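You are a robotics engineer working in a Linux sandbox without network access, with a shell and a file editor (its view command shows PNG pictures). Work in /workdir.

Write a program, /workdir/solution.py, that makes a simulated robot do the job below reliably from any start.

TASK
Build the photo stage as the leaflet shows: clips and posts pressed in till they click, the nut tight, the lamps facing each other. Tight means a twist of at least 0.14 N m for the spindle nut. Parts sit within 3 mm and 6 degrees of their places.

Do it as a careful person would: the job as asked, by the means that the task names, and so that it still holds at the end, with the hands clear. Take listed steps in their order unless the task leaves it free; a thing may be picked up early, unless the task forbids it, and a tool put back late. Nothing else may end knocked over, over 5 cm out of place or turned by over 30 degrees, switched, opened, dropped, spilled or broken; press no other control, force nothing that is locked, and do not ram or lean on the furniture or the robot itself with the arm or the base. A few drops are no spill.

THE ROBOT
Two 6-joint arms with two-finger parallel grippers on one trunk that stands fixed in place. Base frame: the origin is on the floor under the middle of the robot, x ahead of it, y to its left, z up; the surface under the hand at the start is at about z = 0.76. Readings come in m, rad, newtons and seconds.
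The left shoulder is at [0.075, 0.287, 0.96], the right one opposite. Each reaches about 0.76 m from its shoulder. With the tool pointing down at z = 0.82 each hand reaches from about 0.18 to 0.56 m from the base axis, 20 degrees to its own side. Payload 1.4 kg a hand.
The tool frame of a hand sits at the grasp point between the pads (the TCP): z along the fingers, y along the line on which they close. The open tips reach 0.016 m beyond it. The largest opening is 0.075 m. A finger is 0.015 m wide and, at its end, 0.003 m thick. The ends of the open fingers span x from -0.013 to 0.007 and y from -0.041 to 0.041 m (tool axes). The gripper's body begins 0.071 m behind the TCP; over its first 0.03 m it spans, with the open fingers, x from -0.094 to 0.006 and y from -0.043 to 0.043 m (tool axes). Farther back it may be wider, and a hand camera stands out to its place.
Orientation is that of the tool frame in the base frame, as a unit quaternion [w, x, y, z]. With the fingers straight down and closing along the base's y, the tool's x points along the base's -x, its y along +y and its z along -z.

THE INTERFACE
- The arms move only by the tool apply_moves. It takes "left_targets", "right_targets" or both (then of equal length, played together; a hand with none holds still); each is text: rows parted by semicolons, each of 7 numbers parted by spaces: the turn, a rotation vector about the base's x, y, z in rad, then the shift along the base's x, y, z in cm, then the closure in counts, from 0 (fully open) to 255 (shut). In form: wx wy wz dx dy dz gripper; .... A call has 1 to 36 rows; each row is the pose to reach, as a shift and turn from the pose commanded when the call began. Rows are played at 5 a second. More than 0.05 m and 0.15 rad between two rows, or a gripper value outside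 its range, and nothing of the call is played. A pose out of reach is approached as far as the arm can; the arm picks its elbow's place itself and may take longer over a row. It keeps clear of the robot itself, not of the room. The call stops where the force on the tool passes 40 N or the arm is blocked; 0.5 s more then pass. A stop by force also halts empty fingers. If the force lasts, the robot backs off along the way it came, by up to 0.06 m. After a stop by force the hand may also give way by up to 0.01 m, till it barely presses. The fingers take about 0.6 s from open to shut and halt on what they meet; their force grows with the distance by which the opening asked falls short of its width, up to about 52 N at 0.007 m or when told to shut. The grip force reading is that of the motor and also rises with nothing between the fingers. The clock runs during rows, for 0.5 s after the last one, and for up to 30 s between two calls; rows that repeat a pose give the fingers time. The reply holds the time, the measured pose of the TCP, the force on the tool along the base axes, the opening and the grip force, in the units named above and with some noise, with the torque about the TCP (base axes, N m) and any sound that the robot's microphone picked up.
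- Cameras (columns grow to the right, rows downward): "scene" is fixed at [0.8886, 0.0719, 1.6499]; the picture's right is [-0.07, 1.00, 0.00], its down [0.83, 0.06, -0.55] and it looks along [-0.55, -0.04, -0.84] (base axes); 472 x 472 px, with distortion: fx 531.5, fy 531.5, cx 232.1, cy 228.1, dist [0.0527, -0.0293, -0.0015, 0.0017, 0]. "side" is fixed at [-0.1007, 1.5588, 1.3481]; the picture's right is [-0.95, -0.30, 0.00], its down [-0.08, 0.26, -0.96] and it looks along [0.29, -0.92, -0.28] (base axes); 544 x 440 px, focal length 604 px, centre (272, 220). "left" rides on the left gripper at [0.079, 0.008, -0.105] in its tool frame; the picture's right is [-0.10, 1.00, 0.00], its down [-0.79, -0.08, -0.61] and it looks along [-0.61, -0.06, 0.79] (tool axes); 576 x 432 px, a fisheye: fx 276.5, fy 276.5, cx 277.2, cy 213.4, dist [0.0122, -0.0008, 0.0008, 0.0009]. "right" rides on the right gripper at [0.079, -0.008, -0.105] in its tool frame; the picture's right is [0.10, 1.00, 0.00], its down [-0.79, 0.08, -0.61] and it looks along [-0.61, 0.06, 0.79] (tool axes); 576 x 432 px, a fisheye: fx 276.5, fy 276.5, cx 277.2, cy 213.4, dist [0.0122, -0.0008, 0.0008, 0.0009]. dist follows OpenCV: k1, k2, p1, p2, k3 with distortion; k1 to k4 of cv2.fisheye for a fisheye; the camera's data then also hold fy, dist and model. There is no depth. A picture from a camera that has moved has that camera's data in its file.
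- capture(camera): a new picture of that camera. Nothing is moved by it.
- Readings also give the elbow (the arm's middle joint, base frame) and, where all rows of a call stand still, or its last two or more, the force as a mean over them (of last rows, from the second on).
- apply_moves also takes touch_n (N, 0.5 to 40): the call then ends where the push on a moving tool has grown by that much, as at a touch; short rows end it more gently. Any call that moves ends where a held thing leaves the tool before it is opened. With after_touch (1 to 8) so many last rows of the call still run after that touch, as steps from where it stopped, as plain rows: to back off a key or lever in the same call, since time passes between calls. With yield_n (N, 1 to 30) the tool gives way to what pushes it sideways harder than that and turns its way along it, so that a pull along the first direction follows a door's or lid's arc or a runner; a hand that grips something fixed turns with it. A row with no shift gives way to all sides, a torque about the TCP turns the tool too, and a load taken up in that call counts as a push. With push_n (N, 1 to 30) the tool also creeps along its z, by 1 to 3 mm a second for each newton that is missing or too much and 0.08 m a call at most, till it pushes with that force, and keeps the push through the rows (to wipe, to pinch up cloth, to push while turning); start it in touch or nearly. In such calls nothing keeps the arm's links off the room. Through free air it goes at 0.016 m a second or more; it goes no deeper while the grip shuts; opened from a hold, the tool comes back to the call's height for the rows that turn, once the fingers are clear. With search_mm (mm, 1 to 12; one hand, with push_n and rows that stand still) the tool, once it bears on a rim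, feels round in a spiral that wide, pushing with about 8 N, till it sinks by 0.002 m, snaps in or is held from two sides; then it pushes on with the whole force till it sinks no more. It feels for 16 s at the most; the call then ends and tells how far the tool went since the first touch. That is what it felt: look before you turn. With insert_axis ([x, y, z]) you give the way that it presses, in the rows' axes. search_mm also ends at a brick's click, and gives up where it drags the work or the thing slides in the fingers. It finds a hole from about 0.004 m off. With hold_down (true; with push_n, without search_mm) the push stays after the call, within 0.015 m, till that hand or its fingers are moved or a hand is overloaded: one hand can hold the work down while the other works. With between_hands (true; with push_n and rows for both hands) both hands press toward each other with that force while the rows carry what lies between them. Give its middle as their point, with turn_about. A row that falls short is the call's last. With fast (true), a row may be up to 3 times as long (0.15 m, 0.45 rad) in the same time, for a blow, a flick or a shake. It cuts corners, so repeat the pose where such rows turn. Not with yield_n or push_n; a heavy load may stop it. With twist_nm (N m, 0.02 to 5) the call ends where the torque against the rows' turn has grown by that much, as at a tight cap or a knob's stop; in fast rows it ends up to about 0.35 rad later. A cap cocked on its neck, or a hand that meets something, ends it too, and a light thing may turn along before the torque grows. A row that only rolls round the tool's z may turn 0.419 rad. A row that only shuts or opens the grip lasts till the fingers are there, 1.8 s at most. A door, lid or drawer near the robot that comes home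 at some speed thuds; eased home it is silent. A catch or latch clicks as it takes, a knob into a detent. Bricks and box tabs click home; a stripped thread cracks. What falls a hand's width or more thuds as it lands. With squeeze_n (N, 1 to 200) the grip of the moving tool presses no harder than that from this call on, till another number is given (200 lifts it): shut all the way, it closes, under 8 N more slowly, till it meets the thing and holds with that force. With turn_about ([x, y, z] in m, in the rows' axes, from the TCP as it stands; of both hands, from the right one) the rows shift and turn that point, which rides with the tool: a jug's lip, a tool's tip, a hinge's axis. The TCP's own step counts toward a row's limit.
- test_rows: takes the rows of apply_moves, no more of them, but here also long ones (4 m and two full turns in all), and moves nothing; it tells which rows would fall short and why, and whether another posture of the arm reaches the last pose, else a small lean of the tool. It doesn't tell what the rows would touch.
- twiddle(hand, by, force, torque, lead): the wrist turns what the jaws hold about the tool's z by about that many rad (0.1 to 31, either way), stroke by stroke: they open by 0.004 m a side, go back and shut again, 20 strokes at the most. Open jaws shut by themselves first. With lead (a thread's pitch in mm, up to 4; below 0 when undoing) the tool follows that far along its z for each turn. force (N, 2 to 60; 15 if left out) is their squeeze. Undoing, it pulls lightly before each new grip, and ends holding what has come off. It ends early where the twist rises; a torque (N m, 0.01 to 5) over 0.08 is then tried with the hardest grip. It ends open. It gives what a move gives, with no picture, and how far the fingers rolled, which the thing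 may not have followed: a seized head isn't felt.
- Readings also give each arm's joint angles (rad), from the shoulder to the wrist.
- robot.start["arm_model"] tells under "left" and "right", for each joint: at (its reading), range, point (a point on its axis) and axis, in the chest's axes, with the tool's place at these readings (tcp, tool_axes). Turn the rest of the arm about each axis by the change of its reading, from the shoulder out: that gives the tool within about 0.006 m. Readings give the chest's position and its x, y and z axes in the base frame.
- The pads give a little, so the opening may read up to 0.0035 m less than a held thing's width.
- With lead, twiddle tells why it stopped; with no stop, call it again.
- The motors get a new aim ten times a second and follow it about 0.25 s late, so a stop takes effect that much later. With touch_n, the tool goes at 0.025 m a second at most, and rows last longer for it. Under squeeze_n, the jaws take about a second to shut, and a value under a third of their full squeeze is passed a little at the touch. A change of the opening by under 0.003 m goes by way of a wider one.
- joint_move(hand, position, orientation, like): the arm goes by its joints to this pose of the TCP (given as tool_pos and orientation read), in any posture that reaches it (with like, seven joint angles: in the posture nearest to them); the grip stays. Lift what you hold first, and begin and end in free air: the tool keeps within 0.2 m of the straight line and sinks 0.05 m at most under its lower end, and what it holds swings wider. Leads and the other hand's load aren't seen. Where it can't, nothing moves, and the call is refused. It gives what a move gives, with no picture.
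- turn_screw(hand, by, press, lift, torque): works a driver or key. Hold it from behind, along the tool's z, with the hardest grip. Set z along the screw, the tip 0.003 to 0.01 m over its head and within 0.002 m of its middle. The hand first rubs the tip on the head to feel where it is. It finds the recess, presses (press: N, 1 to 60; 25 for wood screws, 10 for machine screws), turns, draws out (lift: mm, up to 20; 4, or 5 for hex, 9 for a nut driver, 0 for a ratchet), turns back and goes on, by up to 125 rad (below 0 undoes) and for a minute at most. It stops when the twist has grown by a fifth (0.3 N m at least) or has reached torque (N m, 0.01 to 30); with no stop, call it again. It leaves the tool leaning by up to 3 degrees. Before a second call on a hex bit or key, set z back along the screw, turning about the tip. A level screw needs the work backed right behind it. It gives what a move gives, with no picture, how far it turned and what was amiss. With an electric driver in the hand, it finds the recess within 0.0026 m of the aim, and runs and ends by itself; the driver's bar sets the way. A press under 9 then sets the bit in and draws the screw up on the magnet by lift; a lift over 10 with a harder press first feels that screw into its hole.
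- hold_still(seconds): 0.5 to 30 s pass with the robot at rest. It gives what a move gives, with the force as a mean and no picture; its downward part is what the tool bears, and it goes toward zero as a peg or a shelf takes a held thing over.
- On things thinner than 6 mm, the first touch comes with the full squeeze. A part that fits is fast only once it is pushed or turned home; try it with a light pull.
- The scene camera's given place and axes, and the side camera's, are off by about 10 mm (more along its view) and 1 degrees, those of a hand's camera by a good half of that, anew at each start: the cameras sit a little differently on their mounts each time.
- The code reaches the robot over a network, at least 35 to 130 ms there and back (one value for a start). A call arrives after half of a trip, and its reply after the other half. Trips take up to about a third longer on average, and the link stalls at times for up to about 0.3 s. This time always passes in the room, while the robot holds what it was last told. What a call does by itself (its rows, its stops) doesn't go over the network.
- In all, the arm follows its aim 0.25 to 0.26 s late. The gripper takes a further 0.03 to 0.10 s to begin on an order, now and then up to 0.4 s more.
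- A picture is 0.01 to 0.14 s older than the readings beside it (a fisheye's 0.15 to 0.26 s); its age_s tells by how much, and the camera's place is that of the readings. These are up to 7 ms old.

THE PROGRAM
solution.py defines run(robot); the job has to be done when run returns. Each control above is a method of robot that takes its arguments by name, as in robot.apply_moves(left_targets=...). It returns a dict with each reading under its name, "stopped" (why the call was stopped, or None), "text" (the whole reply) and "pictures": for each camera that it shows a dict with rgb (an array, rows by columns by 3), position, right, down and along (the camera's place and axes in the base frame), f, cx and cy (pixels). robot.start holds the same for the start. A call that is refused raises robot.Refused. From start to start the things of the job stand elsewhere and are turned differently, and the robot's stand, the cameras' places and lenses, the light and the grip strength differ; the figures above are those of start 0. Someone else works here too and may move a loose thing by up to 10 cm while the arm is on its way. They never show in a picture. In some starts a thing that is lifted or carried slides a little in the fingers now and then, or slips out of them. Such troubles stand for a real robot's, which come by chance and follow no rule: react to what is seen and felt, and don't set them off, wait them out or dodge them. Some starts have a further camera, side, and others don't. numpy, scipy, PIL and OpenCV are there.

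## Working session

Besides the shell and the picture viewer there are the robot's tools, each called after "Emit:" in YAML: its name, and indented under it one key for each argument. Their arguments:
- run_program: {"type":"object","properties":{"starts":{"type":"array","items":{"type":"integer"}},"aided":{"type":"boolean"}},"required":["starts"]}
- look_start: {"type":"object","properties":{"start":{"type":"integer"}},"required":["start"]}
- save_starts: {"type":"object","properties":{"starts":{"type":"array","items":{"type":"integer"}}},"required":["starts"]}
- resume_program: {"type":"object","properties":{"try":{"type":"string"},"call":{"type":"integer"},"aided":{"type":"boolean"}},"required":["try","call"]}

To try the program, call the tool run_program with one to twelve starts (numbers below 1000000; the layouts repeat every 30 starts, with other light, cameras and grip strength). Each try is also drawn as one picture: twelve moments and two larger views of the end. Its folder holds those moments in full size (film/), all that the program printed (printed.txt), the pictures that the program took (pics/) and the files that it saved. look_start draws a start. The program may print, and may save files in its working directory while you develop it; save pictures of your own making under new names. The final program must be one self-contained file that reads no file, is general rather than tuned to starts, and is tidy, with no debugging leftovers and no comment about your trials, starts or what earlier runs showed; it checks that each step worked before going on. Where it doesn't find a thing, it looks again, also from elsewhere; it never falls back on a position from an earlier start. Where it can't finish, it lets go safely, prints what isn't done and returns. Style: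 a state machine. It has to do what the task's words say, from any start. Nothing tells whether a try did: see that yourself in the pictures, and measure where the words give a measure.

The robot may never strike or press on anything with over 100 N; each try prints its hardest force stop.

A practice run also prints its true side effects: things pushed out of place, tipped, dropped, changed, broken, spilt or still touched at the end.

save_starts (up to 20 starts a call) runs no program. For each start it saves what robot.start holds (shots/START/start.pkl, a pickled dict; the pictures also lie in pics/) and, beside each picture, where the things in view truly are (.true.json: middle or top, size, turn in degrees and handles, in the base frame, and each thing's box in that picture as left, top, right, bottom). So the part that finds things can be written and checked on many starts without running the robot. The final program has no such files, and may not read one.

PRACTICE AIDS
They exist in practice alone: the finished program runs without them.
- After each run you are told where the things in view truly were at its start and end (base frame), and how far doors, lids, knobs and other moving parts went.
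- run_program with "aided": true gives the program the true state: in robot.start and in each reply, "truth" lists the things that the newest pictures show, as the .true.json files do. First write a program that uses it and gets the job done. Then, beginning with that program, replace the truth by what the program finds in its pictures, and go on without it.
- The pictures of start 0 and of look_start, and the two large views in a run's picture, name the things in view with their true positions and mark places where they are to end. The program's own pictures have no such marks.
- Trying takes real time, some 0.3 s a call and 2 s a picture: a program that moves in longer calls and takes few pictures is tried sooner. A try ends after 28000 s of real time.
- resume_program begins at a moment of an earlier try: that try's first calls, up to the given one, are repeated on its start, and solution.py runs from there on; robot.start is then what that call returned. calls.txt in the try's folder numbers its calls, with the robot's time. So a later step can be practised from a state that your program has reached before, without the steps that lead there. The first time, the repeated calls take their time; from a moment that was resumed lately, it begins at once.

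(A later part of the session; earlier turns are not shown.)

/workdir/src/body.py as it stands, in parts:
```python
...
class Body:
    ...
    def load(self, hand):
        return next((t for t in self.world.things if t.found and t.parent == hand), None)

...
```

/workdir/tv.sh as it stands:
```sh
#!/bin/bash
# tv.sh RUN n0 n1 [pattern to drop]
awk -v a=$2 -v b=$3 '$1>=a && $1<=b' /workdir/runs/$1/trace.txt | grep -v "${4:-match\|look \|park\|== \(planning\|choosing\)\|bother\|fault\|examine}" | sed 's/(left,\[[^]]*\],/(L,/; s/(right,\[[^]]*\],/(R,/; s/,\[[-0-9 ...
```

```bash
cd /workdir && cat > nt.py <<'E'
import pickle,sys,numpy as np
np.set_printoptions(precision=3,suppress=True,linewidth=200)
L=pickle.load(open(f'/workdir/runs/{sys.argv[1]}/log.pkl','rb'))
for e in L:
    if int(sys.argv[2])<=e['n']<=int(sys.argv[3]):
        if e['name']=='apply_moves':
            h=[k for k in e['kw'] if 'targets' in k][0]; rows=e['kw'][h].split(';'); hand=h[:-8]; r=e['reply']
            print(e['n'],'%.1f'%r['time'],hand,len(rows),'g',rows[-1].split()[-1],e['kw'].get('squeeze_n',''),'w %.1f'%(r[hand+'_width']*1000),'F',r[hand+'_finger_force'],'pos',r[hand+'_tool_pos'],'q5 %.3f'%r[hand+'_joint angles'][-1],'tq',r[hand+'_ft_torque'],r.get('stopped') or '')
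        elif e['name']=='capture':
            print(e['n'],'capture',[(t['name'],t.get('middle'),t.get('turn')) for t in e['reply'].get('truth',[]) if any(k in t['name'] for k in sys.argv[4:])])
E
python - <<'E'
import pickle
L=pickle.load(open('/workdir/runs/012_start4/log.pkl','rb'))
for e in L:
    if e['name']=='capture': print(e['reply']['truth'][:2]); break
E
python nt.py 012_start4 190 232 nut base; python nt.py 012_start4 262 276 nut base
```

```text
[{'name': 'stage base', 'centre': [0.506, -0.01, 0.795], 'size': [0.24, 0.17, 0.059], 'yaw': -70.0, 'tilt': 0, 'foot_top_z': [0.766, 0.825]}, {'name': 'bearing ring', 'centre': [0.619, 0.21, 0.765], 'size': [0.052, 0.052, 0.01], 'yaw': -13.0, 'tilt': 0, 'foot_top_z': [0.76, 0.77]}]
190 405.1 left 2 g 255  w 24.6 F 35.5 pos [0.4923, -0.0247, 0.849] q5 0.150 tq [0.07, -0.1, -0.05] 
191 412.0 right 31 g 0  w 75.1 F 0.0 pos [0.2802, -0.4674, 1.049] q5 -0.049 tq [-0.02, -0.08, 0.01] 
192 415.4 left 14 g 255  w 24.6 F 34.2 pos [0.4936, -0.0223, 0.8459] q5 -1.025 tq [0.0, 0.01, 0.04] 
193 416.4 left 2 g 255  w 24.6 F 35.4 pos [0.4941, -0.0221, 0.8473] q5 -1.038 tq [0.07, 0.12, -0.03] 
194 418.3 left 7 g 255  w 24.6 F 34.6 pos [0.4949, -0.0221, 0.8493] q5 -1.028 tq [0.14, 0.36, -0.04] 
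195 419.3 left 2 g 255  w 24.6 F 34.6 pos [0.4942, -0.0218, 0.8474] q5 -1.028 tq [0.13, 0.18, 0.03] 
196 420.5 left 2 g 119  w 39.3 F 0.0 pos [0.4972, -0.0237, 0.8562] q5 -1.028 tq [0.01, 0.0, -0.03] 
197 422.2 left 6 g 119  w 39.3 F 0.0 pos [0.4966, -0.0226, 0.8857] q5 -1.028 tq [-0.08, -0.06, -0.03] 
198 430.7 left 31 g 99  w 45.2 F 0.1 pos [0.4922, -0.0296, 0.8757] q5 1.374 tq [0.02, 0.05, -0.04] 
199 431.5 left 1 g 99  w 45.2 F 0.1 pos [0.4923, -0.0296, 0.8759] q5 1.374 tq [-0.03, 0.04, -0.05] 
200 capture [('stage base', None, None), ('spindle nut', None, None)]
201 433.9 left 7 g 99  w 45.2 F 0.1 pos [0.4901, -0.0329, 0.8424] q5 1.372 tq [0.06, -0.01, 0.0] 
202 436.5 left 6 g 255 14 w 34.3 F 15.9 pos [0.4885, -0.0328, 0.8348] q5 1.370 tq [-0.04, -0.07, 0.03] 
203 437.3 left 1 g 255  w 34.3 F 15.8 pos [0.4885, -0.0329, 0.8348] q5 1.370 tq [0.01, -0.04, 0.01] 
204 438.4 left 2 g 98  w 46.3 F 0.1 pos [0.4871, -0.0324, 0.8321] q5 1.370 tq [0.02, 0.0, 0.04] 
205 440.4 left 7 g 98  w 46.3 F 0.1 pos [0.4895, -0.0309, 0.8697] q5 1.368 tq [-0.05, -0.02, 0.04] 
206 442.6 left 4 g 99  w 46.3 F 0.2 pos [0.4926, -0.0312, 0.8762] q5 1.375 tq [0.11, 0.04, -0.03] 
208 444.6 left 3 g 99  w 46.3 F 0.0 pos [0.4921, -0.0309, 0.8737] q5 1.374 tq [0.04, -0.01, 0.02] 
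209 445.3 left 1 g 99  w 46.3 F 0.1 pos [0.4922, -0.0308, 0.8737] q5 1.374 tq [0.05, -0.01, 0.01] 
210 capture [('stage base', None, None), ('spindle nut', None, None)]
211 447.4 left 6 g 99  w 46.3 F 0.0 pos [0.494, -0.0318, 0.8479] q5 1.372 tq [0.02, 0.06, 0.04] 
212 448.8 left 4 g 99  w 46.3 F 0.0 pos [0.492, -0.0286, 0.8346] q5 1.372 tq [-0.04, 0.0, 0.04] 
213 450.1 left 4 g 99  w 46.3 F 0.0 pos [0.4943, -0.0302, 0.8464] q5 1.367 tq [0.04, -0.06, 0.04] 
214 451.3 left 3 g 99  w 46.3 F 0.1 pos [0.4938, -0.0318, 0.8454] q5 1.370 tq [0.01, -0.02, -0.03] 
215 452.4 left 3 g 99  w 46.3 F 0.0 pos [0.4939, -0.0305, 0.8417] q5 1.374 tq [0.0, 0.08, -0.02] 
216 455.2 left 6 g 255 14 w 34.1 F 14.2 pos [0.493, -0.0291, 0.8403] q5 1.374 tq [-0.03, -0.03, -0.02] 
217 456.0 left 1 g 255  w 34.1 F 14.6 pos [0.493, -0.0291, 0.8404] q5 1.374 tq [-0.03, 0.02, -0.02] 
218 457.1 left 2 g 98  w 46.1 F 0.0 pos [0.4932, -0.029, 0.8405] q5 1.374 tq [0.0, 0.07, -0.02] 
219 459.1 left 7 g 98  w 46.1 F 0.0 pos [0.4937, -0.0293, 0.8779] q5 1.370 tq [-0.05, -0.02, 0.02] 
220 466.3 left 29 g 98  w 46.1 F 0.0 pos [0.2887, 0.4749, 1.0538] q5 -0.019 tq [0.01, 0.06, 0.07] 
221 474.0 right 35 g 99  w 45.8 F 0.0 pos [0.4974, -0.0222, 0.8662] q5 -1.321 tq [-0.04, 0.0, -0.04] 
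222 474.8 right 1 g 99  w 45.8 F 0.1 pos [0.4973, -0.0221, 0.8662] q5 -1.321 tq [-0.03, 0.05, -0.04] 
223 capture [('stage base', None, None), ('spindle nut', None, None)]
224 477.2 right 7 g 99  w 45.8 F 0.1 pos [0.4952, -0.018, 0.8345] q5 -1.319 tq [-0.03, 0.01, 0.0] 
225 480.3 right 6 g 255 14 w 25.2 F 15.2 pos [0.4952, -0.0164, 0.8348] q5 -1.314 tq [0.03, 0.02, 0.03] 
226 481.1 right 1 g 255  w 25.2 F 15.2 pos [0.4952, -0.0164, 0.8348] q5 -1.314 tq [0.02, 0.03, 0.03] 
227 485.7 right 19 g 255  w 25.2 F 14.7 pos [0.4922, -0.0144, 0.8322] q5 0.513 tq [0.06, -0.09, 0.03] 
228 487.9 right 8 g 255  w 25.2 F 14.9 pos [0.4921, -0.0128, 0.8331] q5 1.203 tq [-0.09, 0.08, 0.08] 
229 488.8 right 2 g 255  w 25.2 F 14.2 pos [0.4921, -0.0129, 0.8335] q5 1.204 tq [0.01, 0.01, -0.03] 
230 490.0 right 2 g 99  w 46.2 F 0.2 pos [0.4923, -0.0133, 0.8338] q5 1.204 tq [-0.01, -0.02, -0.04] 
231 495.8 right 26 g 99  w 46.2 F 0.2 pos [0.497, -0.0183, 0.8423] q5 -1.316 tq [0.0, -0.07, -0.01] 
232 497.2 right 4 g 99  w 46.2 F 0.0 pos [0.498, -0.0204, 0.8341] q5 -1.328 tq [-0.04, 0.02, -0.04] 
262 capture [('stage base', None, None), ('spindle nut', None, None)]
263 564.5 right 4 g 99  w 46.2 F 0.0 pos [0.4978, -0.0207, 0.8334] q5 -1.318 tq [-0.02, 0.0, 0.0] 
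264 567.7 right 6 g 255 14 w 24.9 F 14.8 pos [0.4975, -0.021, 0.833] q5 -1.316 tq [0.0, -0.03, 0.0] 
265 568.4 right 1 g 255  w 24.9 F 14.6 pos [0.4976, -0.021, 0.833] q5 -1.316 tq [0.0, -0.09, 0.02] 
266 573.2 right 19 g 255  w 24.8 F 14.4 pos [0.4904, -0.0147, 0.8321] q5 0.522 tq [0.05, -0.02, 0.05] 
267 575.3 right 8 g 255  w 24.8 F 14.8 pos [0.4909, -0.0122, 0.8329] q5 1.208 tq [-0.04, 0.06, 0.07] 
268 576.4 right 2 g 255  w 24.8 F 14.6 pos [0.4905, -0.012, 0.8334] q5 1.210 tq [-0.02, 0.05, -0.04] 
269 577.6 right 2 g 99  w 46.0 F 0.1 pos [0.4906, -0.0118, 0.8334] q5 1.210 tq [0.03, -0.03, -0.04] 
270 583.4 right 26 g 99  w 46.0 F 0.1 pos [0.4972, -0.0182, 0.8436] q5 -1.314 tq [0.0, -0.06, -0.02] 
271 584.7 right 4 g 99  w 46.0 F 0.1 pos [0.4977, -0.0197, 0.8339] q5 -1.325 tq [-0.06, 0.06, -0.02] 
272 587.5 right 6 g 255 14 w 34.1 F 11.8 pos [0.4983, -0.0222, 0.8277] q5 -1.328 tq [-0.07, -0.01, -0.01] 
273 588.3 right 1 g 255  w 34.1 F 12.5 pos [0.4983, -0.0222, 0.8277] q5 -1.328 tq [-0.06, -0.04, -0.02] 
274 589.4 left 2 g 57  w 58.2 F 0.1 pos [0.2862, 0.4753, 1.0538] q5 -0.028 tq [0.0, 0.04, 0.04] 
275 590.6 right 2 g 98  w 46.3 F 0.1 pos [0.4983, -0.0222, 0.8276] q5 -1.328 tq [-0.06, 0.02, -0.02] 
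276 592.5 right 7 g 98  w 46.3 F 0.2 pos [0.498, -0.0222, 0.8675] q5 -1.328 tq [0.01, -0.05, -0.01] 
```

```bash
cd /workdir && cat > lq.py <<'E'
import pickle,sys,numpy as np
np.set_printoptions(precision=1,suppress=True,linewidth=200)
L=pickle.load(open(f'/workdir/runs/{sys.argv[1]}/log.pkl','rb'))
for e in L:
    if int(sys.argv[2])<=e['n']<=int(sys.argv[3]):
        if e.get('kind')=='send': print(e['n'],e['hand'][0],e['rows'],'dq',1000*(e['q']-e['q0']),'lag',1000*(e['aim']-e['q']),'f',e['f'],'w %.1f'%(e['width']*1000))
        elif e['name'] in('apply_moves','joint_move'):
            x={k:v for k,v in e['reply'].items() if ('reach' in k or k in('stopped','heard')) and v}
            if x or e['name']=='joint_move': print(e['n'],e['name'],x)
E
python lq.py 012_start4 198 218;  python lq.py 012_start4 262 276; grep -n "nut\|platter" src/parts.py; sed -n 1,60p src/world.py
```

```text
198 l 21 dq [-107.6  -36.   122.9  -28.1  771.  2402.3] lag [ -7.9 -29.9  -1.2  -4.6  19.2  17.9] f [1.2, -0.5, -0.4] w 45.2
199 l 1 dq [ 0.1 -0.3 -0.2 -0.2  0.2  0.1] lag [ -8.  -29.6  -1.   -4.4  19.   17.8] f [1.1, -0.7, 0.0] w 45.2
201 l 6 dq [  -6.2    7.5  115.7 -108.    -3.5   -2. ] lag [ -7.5  24.2  24.6 -26.9 -18.4 -15.4] f [0.4, 0.1, 1.1] w 45.2
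202 l 6 dq [ -0.8   1.6  25.8 -21.   -3.6  -2.3] lag [ -6.6  22.5  -1.2  -5.9 -14.8 -13.2] f [-4.1, 3.7, 0.4] w 34.3
203 l 1 dq [-0.1  0.6 -1.4  0.4 -0.1 -0.1] lag [ -6.6  21.9   0.2  -6.3 -14.8 -13.1] f [-3.6, 4.8, 0.6] w 34.3
204 l 2 dq [-1.2  4.4  1.1  3.2  0.1  0.2] lag [ -5.3  17.5  -0.9  -9.5 -14.9 -13.3] f [1.1, -1.5, 0.4] w 46.3
205 l 7 dq [   5.    59.6 -267.3  205.8   -0.1   -1.8] lag [  3.4  28.2 -22.6  24.8 -14.9 -14.7] f [-2.7, 2.2, -0.3] w 46.3
206 l 4 dq [  3.2 -29.6  35.6 -27.4   1.5   7. ] lag [  8.2 -51.6  45.1 -37.3 -16.4  12. ] f [3.1, -3.5, 1.1] w 46.3
207 joint_move {}
208 l 3 dq [ 2.4 -2.4 -4.7 -0.1 -2.7 -1. ] lag [  7.7 -47.6  27.3 -27.5 -17.9 -20.1] f [2.4, -2.8, 0.4] w 46.3
209 l 1 dq [ 0.2  0.  -0.  -0.   0.1 -0. ] lag [  7.5 -47.6  27.3 -27.5 -18.  -20. ] f [2.9, -3.0, 0.7] w 46.3
211 l 6 dq [   0.1  -32.3  167.7 -141.2    2.5   -1.9] lag [  8.3 -40.3  16.8 -23.1  19.7 -17.9] f [4.1, -3.3, -0.4] w 46.3
212 l 3 dq [ -0.4  10.5  30.5 -19.4   7.2  -0.1] lag [  8.8  26.2 -11.2  -4.9  16.8 -18.1] f [-3.8, 4.2, -1.0] w 46.3
213 l 3 dq [  1.1 -14.1 -16.8  10.4  -1.9  -5.1] lag [  7.7 -32.3 -32.2  25.3 -20.5 -13. ] f [0.7, -1.0, -0.3] w 46.3
214 l 3 dq [ -0.4   7.1 -10.9   5.1  -7.1   3.3] lag [  8.2  33.  -21.9  20.1 -17.7  17.5] f [-4.2, 4.3, -1.0] w 46.3
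215 l 3 dq [  0.5 -13.1  40.5 -28.9   4.1   3.6] lag [  8.4 -35.5   5.2 -12.3  17.3  15.2] f [3.3, -3.5, -0.3] w 46.3
216 l 6 dq [ 0.3 -2.8 11.  -3.5  1.9  0. ] lag [  8.1 -32.8  -5.8  -8.8  15.4  15.2] f [0.3, -1.1, -0.8] w 34.1
217 l 1 dq [-0.  -0.1 -0.5  1.3 -0.   0.1] lag [  8.1 -32.7  -5.3 -10.1  15.4  15. ] f [0.7, -1.2, -0.8] w 34.1
218 l 2 dq [ 0.7  0.5 -1.5  0.4 -0.4 -0.2] lag [  7.4 -33.2  -3.8 -10.5  15.8  15.2] f [1.7, -1.8, -0.6] w 46.1
263 r 4 dq [ -5.6   8.5  22.8 -28.   -1.9  -3.1] lag [ -5.2  31.2  13.8 -17.9 -15.4 -15.1] f [0.2, 0.2, 0.9] w 46.2
264 r 6 dq [-0.2  1.5 -1.7  2.1 -0.2 -2. ] lag [ -5.   29.7  15.5 -20.  -15.3 -13. ] f [-2.9, -1.2, 3.5] w 24.9
265 r 1 dq [ 0.   0.6 -1.4  0.5 -0.2  0.1] lag [ -5.1  29.   16.9 -20.5 -15.  -13.1] f [-3.8, -0.4, 3.3] w 24.9
266 r 19 dq [  116.2  -239.1   467.8  -508.4  -683.5 -1838.1] lag [  3.3  30.8 -29.4  23.2 -20.9 -18.4] f [-2.9, -3.2, -0.1] w 24.8
267 r 8 dq [  28.7  193.6 -381.2  426.2 -185.5 -686. ] lag [  4.5  33.4 -30.8  24.7 -23.8 -25.7] f [-3.8, -2.3, -0.4] w 24.8
268 r 2 dq [ 0.1 -2.8  2.6 -0.1  2.  -2. ] lag [ 4.2 -2.4 -5.9 11.7 10.8 14.9] f [-0.1, -0.8, -0.9] w 24.8
269 r 2 dq [ 0.1  0.1 -0.2 -0.3  0.  -0. ] lag [ 4.1 -2.5 -5.7 12.  10.8 15. ] f [-0.7, -0.4, 0.3] w 46.0
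270 r 26 dq [-139.8   41.2 -117.6  109.7  865.9 2524. ] lag [ -5.2  34.5 -28.5  24.5  18.7  22.5] f [-4.6, -1.5, -0.6] w 46.0
271 r 4 dq [ -3.1   4.1  30.5 -29.4   0.5  10.8] lag [ -6.9  32.5  14.2 -17.8  18.4  12.3] f [0.7, 0.7, 0.0] w 46.0
272 r 6 dq [-5.6 13.9 -2.4 -0.3  3.1  3.2] lag [ -1.4  18.6  16.6 -17.5  15.3   9.1] f [-0.7, -1.1, 2.9] w 34.1
273 r 1 dq [0. 0. 0. 0. 0. 0.] lag [ -1.4  18.6  16.6 -17.5  15.3   9.1] f [-0.8, -1.3, 3.7] w 34.1
274 l 2 dq [-0.1 -0.1  0.   0.1 -0.1  0. ] lag [  0.5 -10.5   5.6 -15.  -12.3  -9.6] f [0.2, -0.6, 0.1] w 58.2
275 r 2 dq [-0.1  1.4 -1.8  0.6 -0.  -0.1] lag [ -1.   17.2  18.4 -18.   13.7   9.2] f [-1.1, -0.9, 0.9] w 46.3
276 r 7 dq [   0.2   29.2 -216.1  188.7    0.     0.1] lag [ -1.2  27.6 -18.4  15.9  13.7   9.1] f [-5.6, -2.7, -0.1] w 46.3
146:    'platter': Kind([Disc('white', 60, 0, 5), Disc('white', 18, 5, 17), Disc('black', 4.45, 17, 17.05)], 24,
148:    'nut': Kind([Disc('brass', 13, 0, 12), Disc('bore', 4.5, 12, 12.05)], 24, [Hold((0, 0, 0), 'y', 26, 12, 0.3)],


# ---------------------------------------------------------------- what is known of the arms and the things
# One Kalman filter holds each arm's errors and each thing's pose. An arm's errors are: joint offsets,
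# give under load, play, shift and tilt of its foot, the camera's mount, and a rest that changes as it moves.

OFFSETS, GIVE, PLAY, FOOT, MOUNT, REST = (slice(a, b) for a, b in zip((0, 6, 12, 18, 23, 29), (6, 12, 18, 23, 29, 35)))
ARM_ERRORS = np.r_[[0] * 6, 1, 2, 2, 7, 7, 7, -3, -1.6, -0.5, -2, -3.3, -4.6, [0] * 17] / 1000
ARM_SPREAD = np.r_[[35] * 6, 1, 1.5, 1.5, 4, 4, 4, [2] * 6, 15, 15, 8, 8, 8, 6, 6, 6, 5, 5, 5,
                   2.5, 2.5, 2.5, 0.6, 0.6, 0.6] / 1000


def camera_mount(hand):
    s = SIDE[hand]
    u, _, vt = np.linalg.svd(np.array([[-0.0975 * s, 0.9952, 0], [-0.7868, -0.0770 * s, -0.6123],
                                       [-0.6093, -0.0597 * s, 0.7907]]).T)
    return pose(u @ vt, [0.079, 0.0077 * s, -0.1046])


MOUNTS = {hand: camera_mount(hand) for hand in HANDS}


class Thing:
    """A thing of some kind; T is its pose on its parent, which is the room (None), a hand or another thing."""

    def __init__(self, name, k):
        self.name, self.kind, self.k, self.solids = name, KINDS[name], k, KINDS[name].solids
        self.parent, self.T, self.found, self.votes = None, np.eye(4), False, 0.0


class World:
    def __init__(self, arms):
        self.arms, self.things = arms, []
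        self.k = {hand: np.arange(35) + 35 * i for i, hand in enumerate(HANDS)}
        self.errors = {hand: ARM_ERRORS.copy() for hand in HANDS}
        self.P = np.diag(np.tile(ARM_SPREAD, 2) ** 2)
        self.seen_at = {hand: arms[hand].q for hand in HANDS}

    def add(self, name):
        n = len(self.P)
        self.P = np.pad(self.P, (0, 6))
        self.things.append(Thing(name, np.arange(n, n + 6)))
        return self.things[-1]

    def put(self, thing, parent, T, cov):
        """Notes where a thing is, and forgets what was known of its pose."""
        thing.parent, thing.T, thing.found = parent, T, True
        self.P[thing.k], self.P[:, thing.k] = 0, 0
        self.P[np.ix_(thing.k, thing.k)] = cov

    def loosen(self, thing, cov):
        self.P[np.ix_(thing.k, thing.k)] += cov

    def foot(self, hand, x):
        return nudged(pose(None, shoulder(hand)), np.r_[x[FOOT][:2], 0, x[FOOT][2:]]) @ pose(None, -shoulder(hand))

    def tool(self, hand, e=0):
        """The true pose of a tool, as far as it is known; e is added to the arm's errors."""
        arm, x = self.arms[hand], self.errors[hand] + e
        angles = arm.q + x[OFFSETS] + x[GIVE] * arm.load + x[PLAY] * arm.play
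```

```bash
cd /workdir && ./tv.sh 012_start5 378 660 | cut -c1-200
```

```text
378 808 == finishing plinth 
378 808 [378] plan ([0.5025 0.0992 0.7772],left clip,None) -> Plan(Opt(right 2.23 w37 z[ 0. -0. -1.] rough at [ 0.4412 -0.1056 0.7755]), board, Opt(right 1.22 w37 z[-0. -
378 808 == taking left clip 
384 834 [383] reach (right) -> 0.001371 | [-26.5 87.4 28. ] mm [ -62.2 -203.4 -1.8] 
386 837 [384] close_on (clip,right,Grasp) -> True width 34.1 of 36.5
386 837 [378] grip (clip,Opt(right 2.23 w37 z[ 0. -0. -1.] rough at [ 0.4412 -0.1056 0.7755])) -> True 
387 840 [387] plan ([0.5027 0.0989 0.7772],left clip,Grasp) -> Plan(Opt(right 0.00 w37 z[ 0.0069 -0.004 -1. ] rough at [ 0.4414 -0.1049 0.8161]), board, Opt(right 1.22 w3
387 840 == setting_down left clip 
389 850 [388] reach (R,0.003) -> 0.002288 | [-38.3 84.3 39.7] mm [-224.8 34.7 7.6] strain [ 0. 0. 0.52 -0.08 0. 0. ]
390 851 [389] touch_down (right) -> None | [-38.3 84.6 39.8] mm [-226.8 33.1 -0.9] strain [ 0. 0.07 0. -0.06 0. 0. ]
393 856 [387] put_down (clip) -> None 
393 856 == seeking left clip 
403 880 found clip 1.16 [0.2891 0.1445 0.7762] z [0.7204 0.6861 0.1018] x [-0.6863 0.7263 -0.0389]
403 880 [393] seek (clip) -> None 
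403 880 [403] plan ([0.5025 0.0988 0.7772],left clip,None) -> Plan(Opt(left 1.10 w24 z[-0.3859 -0.4089 -0.8269] at [0.2769 0.1328 0.7745]), seat, Opt(left 0.71 w24 z[ 0.7
403 880 == taking left clip 
408 896 [407] reach (left) -> 0.0009331 | [-33. 79.6 34.6] mm [-225.9 33.2 -2.6] 
410 899 [408] close_on (clip,left,Grasp) -> True width 23.6 of 24.0
410 899 [403] grip (clip,Opt(left 1.10 w24 z[-0.3859 -0.4089 -0.8269] at [0.2769 0.1328 0.7745])) -> True 
411 901 [411] plan ([0.5026 0.0989 0.7772],left clip,Grasp) -> Plan(Opt(left 0.00 w24 z[-0.3868 -0.419 -0.8215] at [0.2782 0.1316 0.819 ]), seat, Opt(left 0.62 w24 z[ 0.7
411 901 == seating left clip 
415 910 [413] sight (left clip,(left)) -> None | [-0.5 1.9 0.2] mm [-3.6 1.9 30.6]
418 922 [416] watch (right,left clip) -> True 
423 928 [418] aim_at (left clip,(0,0),0.001) -> 0.0003664 | [-1. -1.6 -0. ] mm [ 4.1 -2.9 24.4]
427 931 [423] sight (left clip,(left,right)) -> None | [-1.2 1.8 -1.5] mm [ 3. -2.2 24.6]
427 931 [411] insert (left clip) RAISED Trouble('the left clip has slid too far in the fingers')
427 931 TROUBLE the left clip has slid too far in the fingers
427 931 == retreating left clip 
428 934 [428] plan ([0.504 0.099 0.7772],left clip,Grasp) -> Plan(Opt(left 0.00 w24 z[ 0.8095 -0.0266 -0.5865] at [0.5073 0.0974 0.8462]), board, Opt(left 0.83 w24 z[-0.2
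428 934 == setting_down left clip 
432 948 [431] reach (L,0.003) -> 0.001216 | [-0. -0.3 71.1] mm [-246.1 34.3 -5.1] strain [ 0. 0. 0. 0. -0. 0.]
434 950 [432] touch_down (left) -> None | [-0.2 0.9 71.6] mm [-247.3 31.8 -8.9] strain [-0.04 1.49 0. -0.19 0.04 -0.03]
437 955 [428] put_down (clip) -> None 
437 955 [437] plan ([0.504 0.099 0.7772],left clip,None) -> Plan(Opt(left 0.32 w24 z[-0.117 -0.3214 -0.9397] at [0.2567 0.1308 0.7657]), seat, Opt(left 0.08 w24 z[ 0.3418
437 955 == taking left clip 
442 965 [441] reach (left) -> 0.001359 | [ 0.1 0.4 72.1] mm [-247.9 32.3 -11.3] 
444 968 [442] close_on (clip,left,Grasp) -> True width 23.6 of 24.0
444 968 [437] grip (clip,Opt(left 0.32 w24 z[-0.117 -0.3214 -0.9397] at [0.2567 0.1308 0.7657])) -> True 
445 970 [445] plan ([0.5041 0.0989 0.7772],left clip,Grasp) -> Plan(Opt(left 0.00 w24 z[-0.1186 -0.323 -0.9389] at [0.2549 0.1315 0.809 ]), seat, Opt(left 0.08 w24 z[ 0.3
445 970 == seating left clip 
451 988 [449] sight (left clip,(left)) -> None | [ 0.2 -4.7 -0.2] mm [ 6.2 -4.3 35.2]
453 997 [452] watch (right,left clip) -> True 
456 1001 [453] aim_at (left clip,(0,0),0.001) -> 0.0002722 | [-1.2 -1.2 -0. ] mm [ 4.2 -2.2 24.9]
460 1003 [456] sight (left clip,(left,right)) -> None | [-1.2 -1.1 0.4] mm [ 3.2 -1.8 25.9]
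477 1028 [460] aim_at (left clip,(0,0),0.0004) -> 0.0005833 | [-1.6 -1.5 0. ] mm [ 5.6 -2.3 26.8]
478 1030 [477] dip (left,0.02076) -> True | [-0.7 0.4 0.1] mm [0.1 0.2 9.9] strain [0. 0.01 0. 0. 0. 0. ]
479 1033 HEARD snap
479 1033 [478] push (L,2,0.003,1.5,12) -> True | [-0.8 0.5 0.1] mm [-0.2 -0.2 0.5] 
479 1033 [478] enter (left clip) -> True | [-0.8 0.5 0.1] mm [-0.2 -0.2 0.5]
479 1033 [479] slide_home (left clip) -> True | [-0.8 0.5 0.1] mm [-0.2 -0.2 0.5]
479 1033 [445] insert (left clip) -> None | [-0.8 0.5 0.1] mm [-0.2 -0.2 0.5]
482 1038 == finishing left clip 
482 1038 [482] plan ([ 0.5015 -0.0129 0.7771],right clip,None) -> Plan(Opt(right 0.30 w20 z[ 0.4381 0.0154 -0.8988] at [ 0.578 -0.1009 0.76 ]), seat, Opt(right 0.15 w20 z
482 1038 == taking right clip 
491 1058 [486] reach (right) -> 0.004407 | [ 0.1 0.1 -88.4] mm [ 76.1 -87.1 -17.1] strain [ 0. 0. 0. 0. -0.01 0. ]
493 1061 [491] close_on (clip,right,Grasp) -> True width 19.4 of 20.0
493 1061 [482] grip (clip,Opt(right 0.30 w20 z[ 0.4381 0.0154 -0.8988] at [ 0.578 -0.1009 0.76 ])) -> True 
494 1063 [494] plan ([ 0.5016 -0.0131 0.7771],right clip,Grasp) -> Plan(Opt(right 0.00 w20 z[ 0.4413 0.004 -0.8974] at [ 0.5783 -0.1018 0.8031]), seat, Opt(right 0.52 w20
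494 1063 == seating right clip 
499 1074 [497] sight (right clip,(right)) -> None | [ 2.9 -1.6 -0.3] mm [ 7.9 3. 37.9]
501 1083 [500] watch (left,right clip) -> True 
506 1090 [501] aim_at (right clip,(0,0),0.001) -> 0.0009907 | [ 0.5 -1.4 0.1] mm [ 2.5 1.4 22.9]
510 1092 [506] sight (right clip,(right,left)) -> None | [-0.9 -1.6 0.1] mm [ 2.2 1.2 22.6]
529 1119 [510] aim_at (right clip,(0,0),0.0004) -> 0.001027 | [ 0.4 -1.4 0.2] mm [ 3.4 3.4 25.2]
530 1122 [529] dip (right,0.01924) -> True | [-0.3 -0. 0.3] mm [-1.2 2.1 10.5] strain [0. 0.05 0. 0. 0. 0. ]
531 1125 [530] push (R,2,0.003,1.5,12) -> True | [ 0.1 -0. 0.3] mm [-1. 4.6 10.6] strain [0. 0.58 0.84 0. 0. 0. ]
532 1128 [531] push (R,4,0.003,3,12) -> True | [ 0.4 0.1 -0.4] mm [-0. 4.9 10.8] strain [0. 1.65 1.36 0. 0. 0. ]
532 1128 [530] enter (right clip) -> False | [ 0.4 0.1 -0.4] mm [-0. 4.9 10.8]
534 1131 [533] dip (right,-0.01432) -> True | [ 1. -1.5 -0.6] mm [ 5.5 5.6 26.6] 
539 1138 [534] aim_at (right clip,(0,0),0.001) -> 0.0005889 | [-0.1 -1.4 -0.2] mm [ 3.7 1.9 25.5]
543 1140 [539] sight (right clip,(right,left)) -> None | [-1.1 -1.3 -0.1] mm [ 3.7 1.2 25.4]
558 1161 [543] aim_at (right clip,(0,0),0.0004) -> 0.0004204 | [ 0.1 -1.1 0.1] mm [ 4.6 3.3 28.6]
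559 1164 [558] dip (right,0.02262) -> True | [-0.7 0.7 0.2] mm [-0.7 1.1 10.3] strain [0. 0.07 0. 0. 0. 0. ]
560 1167 [559] push (R,2,0.003,1.5,12) -> True | [-0.4 0.6 0.2] mm [-0.5 4.4 10.2] strain [0. 0.46 0.98 0. 0. 0. ]
561 1170 [560] push (R,4,0.003,3,12) -> True | [-0.1 0.8 -0.4] mm [-0.2 5. 10.5] strain [0. 1.74 1.21 0. 0. 0. ]
561 1170 [559] enter (right clip) -> False | [-0.1 0.8 -0.4] mm [-0.2 5. 10.5]
563 1173 [562] dip (right,-0.01473) -> True | [-0. -0.1 -0.7] mm [ 3.2 3.5 19.3] strain [ 0. -0.1 0. 0. 0. 0. ]
576 1191 [563] aim_at (right clip,(1.5,0),0.0004) -> 0.0004579 | [-0.9 -0.8 0.1] mm [ 4.2 1.4 19. ]
577 1194 [576] dip (right,0.01299) -> True | [-1.2 0. 0.2] mm [ 1.2 1.4 10.5] strain [0. 0.01 0. 0. 0. 0. ]
578 1196 [577] push (R,2,0.003,1.5,12) -> True | [-0.9 0.1 0.2] mm [ 0.6 4. 10.4] strain [0. 0.51 0.88 0. 0. 0. ]
579 1200 [578] push (R,4,0.003,3,12) -> True | [-0.6 0.3 -0.5] mm [ 1.8 3.8 10.6] strain [0. 1.68 1.28 0. 0. 0. ]
579 1200 [577] enter (right clip) -> False | [-0.6 0.3 -0.5] mm [ 1.8 3.8 10.6]
581 1203 [580] dip (right,-0.0146) -> True | [-0.2 -1.1 -0.7] mm [ 5.9 3.7 25.6] 
594 1221 [581] aim_at (right clip,(-1.5,0),0.0004) -> 0.0003982 | [-0.7 -0.8 0.1] mm [ 2.6 2.6 24.9]
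595 1223 [594] dip (right,0.01885) -> True | [-1.4 0.6 0.3] mm [-2.3 1.3 10.2] strain [0. 0.11 0. 0. 0. 0. ]
596 1226 [595] push (R,2,0.003,1.5,12) -> True | [-1. 0.6 0.3] mm [-1.6 3.2 10.3] strain [0. 0.53 0.86 0. 0. 0. ]
597 1229 [596] push (R,4,0.003,3,12) -> True | [-0.6 0.8 -0.4] mm [-0.9 3.9 10.3] strain [ 0. 1.7 1.13 0. -0.01 0. ]
597 1229 [595] enter (right clip) -> False | [-0.6 0.8 -0.4] mm [-0.9 3.9 10.3]
599 1233 [598] dip (right,-0.01469) -> True | [ 0. -0.7 -0.6] mm [ 4. 4.2 25.2] 
604 1239 [599] aim_at (right clip,(0,1.5),0.0004) -> 0.000338 | [-0.4 -1. 0. ] mm [ 3.8 3.6 25.1]
605 1242 [604] dip (right,0.01906) -> True | [-1.1 0.4 0.2] mm [-0.9 2.3 10.3] strain [0. 0.06 0. 0. 0. 0. ]
606 1245 [605] push (R,2,0.003,1.5,12) -> True | [-0.7 0.5 0.1] mm [-0.8 5. 10.3] strain [0. 0.51 0.9 0. 0. 0. ]
607 1248 [606] push (R,4,0.003,3,12) -> True | [-0.4 0.6 -0.6] mm [-0.1 5.8 10.5] strain [0. 1.71 1.23 0. 0. 0. ]
607 1248 [605] enter (right clip) -> False | [-0.4 0.6 -0.6] mm [-0.1 5.8 10.5]
609 1251 [608] dip (right,-0.01459) -> True | [ 0.3 -0.8 -0.9] mm [ 4.9 5.8 24.9] 
627 1276 [609] aim_at (right clip,(0,-1.5),0.0004) -> 0.0003743 | [ 0.7 -1.3 0.1] mm [ 3.7 0.8 23.2]
628 1278 [627] dip (right,0.01723) -> True | [ 0.1 -0.1 0.2] mm [-0.6 -0.1 10.3] strain [0. 0.1 0. 0. 0. 0. ]
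629 1281 [628] push (R,2,0.003,1.5,12) -> True | [0.1 0.2 0.4] mm [-0.9 0. 0.4] 
629 1281 [628] enter (right clip) -> True | [0.1 0.2 0.4] mm [-0.9 0. 0.4]
630 1283 [629] push (R,2,0.002359,0,6) -> True | [0.3 0. 0.3] mm [-0.5 1. 0.2] strain [0. 0.72 0.44 0. 0. 0. ]
631 1286 [630] push (R,4,0.002205,1.5,12) -> True | [0.3 0.2 0. ] mm [-0.5 0.8 0. ] strain [0. 1.64 1.12 0. 0. 0. ]
632 1289 [631] push (R,7,0.002023,2.5,12) -> True | [ 0.4 0.2 -0.3] mm [-0.4 1.9 0.1] strain [ 0. 3.1 1.97 0. -0.07 0. ]
633 1292 [632] push (R,10,0.0021,2.5,12) -> True | [ 0.5 0.2 -0.5] mm [-0. 2.2 0.3] strain [ 0. 4.7 2.74 0. -0.18 0. ]
633 1292 [629] slide_home (right clip) -> True | [ 0.5 0.2 -0.5] mm [-0. 2.2 0.3]
633 1292 [494] insert (right clip) -> None | [ 0.5 0.2 -0.5] mm [-0. 2.2 0.3]
636 1297 == pressing right clip 
646 1317 [641] reach (R,0.001) -> 0.004201 | [ 0.2 -0.2 -1.2] mm [-0. 0.1 0.1] 
647 1319 HEARD snap
647 1319 [646] push (R,3,0.008,0,6) -> True | [ 0.2 -0.2 -1.2] mm [-0. 0.1 0.1] strain [ 0. 0. 0. -0.05 0. 0. ]
649 1322 [636] press_top (right clip) -> True 
649 1322 == finishing right clip 
649 1322 [649] plan ([0.3933 0.1446 0.7751],left post,None) -> Plan(Opt(right 0.10 w14 z[ 0.0043 0.4365 -0.8997] at [ 0.4858 -0.1286 0.7679]), seat, Opt(right 0.10 w14 z[
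649 1322 == taking left post 
656 1356 [654] reach (right) -> 0.0007939 | [-0.1 0.3 0. ] mm [ 93.3 -273.1 -6.9] 
658 1359 [656] close_on (post,right,Grasp) -> True width 12.9 of 14.0
658 1359 [649] grip (post,Opt(right 0.10 w14 z[ 0.0043 0.4365 -0.8997] at [ 0.4858 -0.1286 0.7679])) -> True 
659 1361 [659] plan ([0.3932 0.1446 0.7751],left post,Grasp) -> Plan(Opt(right 0.00 w14 z[-0.0045 0.4283 -0.9036] at [ 0.483 -0.1319 0.8081]), seat, Opt(right 0.10 w14 z[
659 1361 == seating left post 
```

```bash
cd /workdir && ./tv.sh 012_start5 660 905 | grep -v "dip (right,-\|enter" | cut -c1-150
```

```text
663 1368 [661] sight (left post,(right)) -> None | [ 3.4 -3.9 -0. ] mm [11.7 4.7 37.7]
665 1380 [664] watch (left,left post) -> True 
666 1381 [665] aim_at (left post,(0,0),0.001) -> 0.000367 | [ 1.2 -0.8 -0. ] mm [ 2.9 4.4 29.5]
670 1383 [666] sight (left post,(right,left)) -> None | [ 2. -1.5 -0. ] mm [ 3.1 5.5 28.6]
689 1411 [670] aim_at (left post,(0,0),0.0004) -> 0.001362 | [ 1.5 -1.7 -0. ] mm [ 2.3 4. 33.3]
690 1414 [689] dip (right,0.02529) -> True | [-0.4 -0.3 -0. ] mm [-2.8 -0.8 11.7] 
691 1417 [690] push (R,2,0.003,1.5,12) -> True | [-0.1 -0.3 -0. ] mm [-2.6 0.2 12. ] strain [0. 0. 0.87 0. 0. 0. ]
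692 1420 [691] push (R,4,0.003,3,12) -> True | [ 0.5 -0.7 -0. ] mm [ 0. 2.3 11.9] strain [0. 0. 1.05 0. 0. 0. ]
703 1436 [694] aim_at (left post,(0,0),0.001) -> 0.0004063 | [ 1.4 -1.5 -0. ] mm [ 2.2 4.1 28.8]
707 1438 [703] sight (left post,(right,left)) -> None | [ 1.9 -2.3 -0. ] mm [-0.5 1.9 30.4]
726 1465 [707] aim_at (left post,(0,0),0.0004) -> 0.000643 | [ 3.5 -4.1 -0. ] mm [ 5.3 9.5 52.2]
727 1469 [726] dip (right,0.04423) -> True | [ 0.1 -1.6 -0. ] mm [-2.4 1.7 13.9] 
728 1472 [727] push (R,2,0.003,1.5,12) -> True | [ 0.2 -1.7 -0. ] mm [-1.6 1.5 14.1] strain [0. 0. 1.11 0. 0. 0. ]
729 1476 [728] push (R,4,0.003,3,12) -> True | [-0.3 -2. -0. ] mm [-2.1 0.2 13.9] strain [0. 0. 1.4 0. 0. 0. ]
751 1506 [731] aim_at (left post,(1.5,0),0.0004) -> 0.00136 | [ 2.3 -2. -0. ] mm [ 6.4 7.5 50.4]
752 1511 [751] dip (right,0.04237) -> True | [-0.6 0.4 0. ] mm [-0.7 1.4 13.6] strain [0. 0.06 0. 0. 0. 0. ]
753 1514 [752] push (R,2,0.003,1.5,12) -> True | [-0.5 0.3 0. ] mm [-0.1 0.9 14.3] strain [ 0. 0. 3.07 -0.11 0. 0. ]
754 1517 [753] push (R,4,0.003,3,12) -> True | [-1. 0.6 0. ] mm [-0.8 -2.6 14.2] strain [ 0. 0. 2.54 -0.05 0. 0. ]
756 1519 [755] dip (right,0.001303) -> True | [-0.7 0.5 0. ] mm [1.3 2. 4.3] strain [0. 0. 6.12 0. 0. 0. ]
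776 1547 [756] aim_at (left post,(-1.5,0),0.0004) -> 0.007306 | [ 2.8 -1.9 -0. ] mm [ 1.9 6.6 68.7]
796 1576 [776] aim_at (left post,(0,1.5),0.0004) -> 0.003372 | [ 2.4 -2.5 -0. ] mm [ 4.8 9. 58.6]
816 1605 [796] aim_at (left post,(0,-1.5),0.0004) -> 0.001298 | [ 2.8 -3.5 -0. ] mm [ 6.6 9.7 67.2]
817 1610 [816] dip (right,0.05919) -> True | [-1.4 -0.3 0. ] mm [-1.9 1.1 13.8] strain [0. 0.03 0. 0. 0. 0. ]
818 1613 [817] push (R,2,0.003,1.5,12) -> True | [-0.9 -0.2 0. ] mm [-1.5 2.3 14.1] strain [ 0. 0. 2.63 -0.03 0. 0. ]
819 1616 [818] push (R,4,0.003,3,12) -> True | [ 0.4 -0.9 -0. ] mm [ 0.5 7.7 23. ] strain [0. 0. 4.17 0. 0. 0. ]
821 1619 [820] dip (right,0.003312) -> True | [-0.4 -0.3 0. ] mm [-1.1 5.2 13.7] 
841 1647 [821] aim_at (left post,(0,0),0.001) -> 0.009687 | [ 0.3 -1.8 -0. ] mm [ 0.3 0.7 50. ]
845 1649 [841] sight (left post,(right,left)) -> None | [-1.9 0.1 0. ] mm [ 0.6 -0. 50.4]
851 1658 [845] aim_at (left post,(0,0),0.0004) -> 0.0002937 | [ 1.3 -0.7 -0. ] mm [ 1.9 3.4 25. ]
852 1660 [851] dip (right,0.017) -> True | [ 0.4 -0. -0. ] mm [-0.7 1.8 13.7] strain [0. 0.02 0. 0. 0. 0. ]
853 1663 [852] push (R,2,0.003,1.5,12) -> True | [ 0.5 -0. -0. ] mm [-1.3 3. 13.8] strain [0. 0. 1.17 0. 0. 0. ]
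854 1666 [853] push (R,4,0.003,3,12) -> True | [ 0.6 -0.2 -0. ] mm [-0.6 3.1 13.8] strain [0. 0.1 1.77 0. 0. 0. ]
866 1684 [856] aim_at (left post,(2,2),0.0004) -> 7.745e-05 | [ 1. -1.8 -0. ] mm [ 4.1 5.5 26.6]
867 1686 [866] dip (right,0.01857) -> True | [-0.1 -1. -0. ] mm [ 1.1 3.1 13.5] strain [0. 0.05 0. 0. 0. 0. ]
868 1689 [867] push (R,2,0.003,1.5,12) -> True | [ 0. -1.1 -0. ] mm [ 0.4 4.2 13.7] strain [0. 0. 0.9 0. 0. 0. ]
869 1692 [868] push (R,4,0.003,3,12) -> True | [ 0.2 -1.2 -0. ] mm [ 1.1 4.4 13.2] strain [0. 0.34 1.2 0. 0. 0. ]
879 1706 [871] aim_at (left post,(-2,-2),0.0004) -> 0.0001719 | [ 1. -0.7 -0. ] mm [ 1.3 3.3 33.6]
880 1710 [879] dip (right,0.0256) -> True | [-0.6 0.6 0. ] mm [-3.3 -0.5 13.3] strain [0. 0.12 0. 0. 0. 0. ]
881 1713 [880] push (R,2,0.003,1.5,12) -> True | [-0.5 0.5 0. ] mm [-3.5 -0.1 13.6] strain [0. 0. 0.47 0. 0. 0. ]
882 1716 [881] push (R,4,0.003,3,12) -> True | [-0.3 0.4 0. ] mm [-3.6 1. 13.2] strain [0. 0. 1.7 0. 0. 0. ]
896 1736 [884] aim_at (left post,(2,-2),0.0004) -> 0.0002074 | [ 0.8 -0.7 -0. ] mm [ 3.6 0.8 23.9]
897 1738 [896] dip (right,0.01589) -> True | [0.1 0.1 0. ] mm [ 0.5 -0.6 13.4] strain [0. 0.16 0. 0. 0. 0. ]
898 1741 [897] push (R,2,0.003,1.5,12) -> True | [0.2 0.4 0. ] mm [-1.3 0.2 4.3] 
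899 1743 HEARD snap
899 1743 [898] push (R,2,0.006319,0,6) -> True | [0.3 0.3 0. ] mm [-1. 0.4 0.5] strain [0. 0. 0.64 0. 0. 0. ]
899 1743 [898] slide_home (left post) -> True | [0.3 0.3 0. ] mm [-1. 0.4 0.5]
899 1743 [659] insert (left post) -> None | [0.3 0.3 0. ] mm [-1. 0.4 0.5]
902 1747 == finishing left post 
902 1747 [902] plan ([ 0.3893 -0.055 0.7751],right post,None) -> Plan(Opt(right 0.00 w14 z[ 0.0227 -0.0077 -0.9997] at [ 0.4846 -0.1642 0.7677]), seat
902 1747 == taking right post 
```

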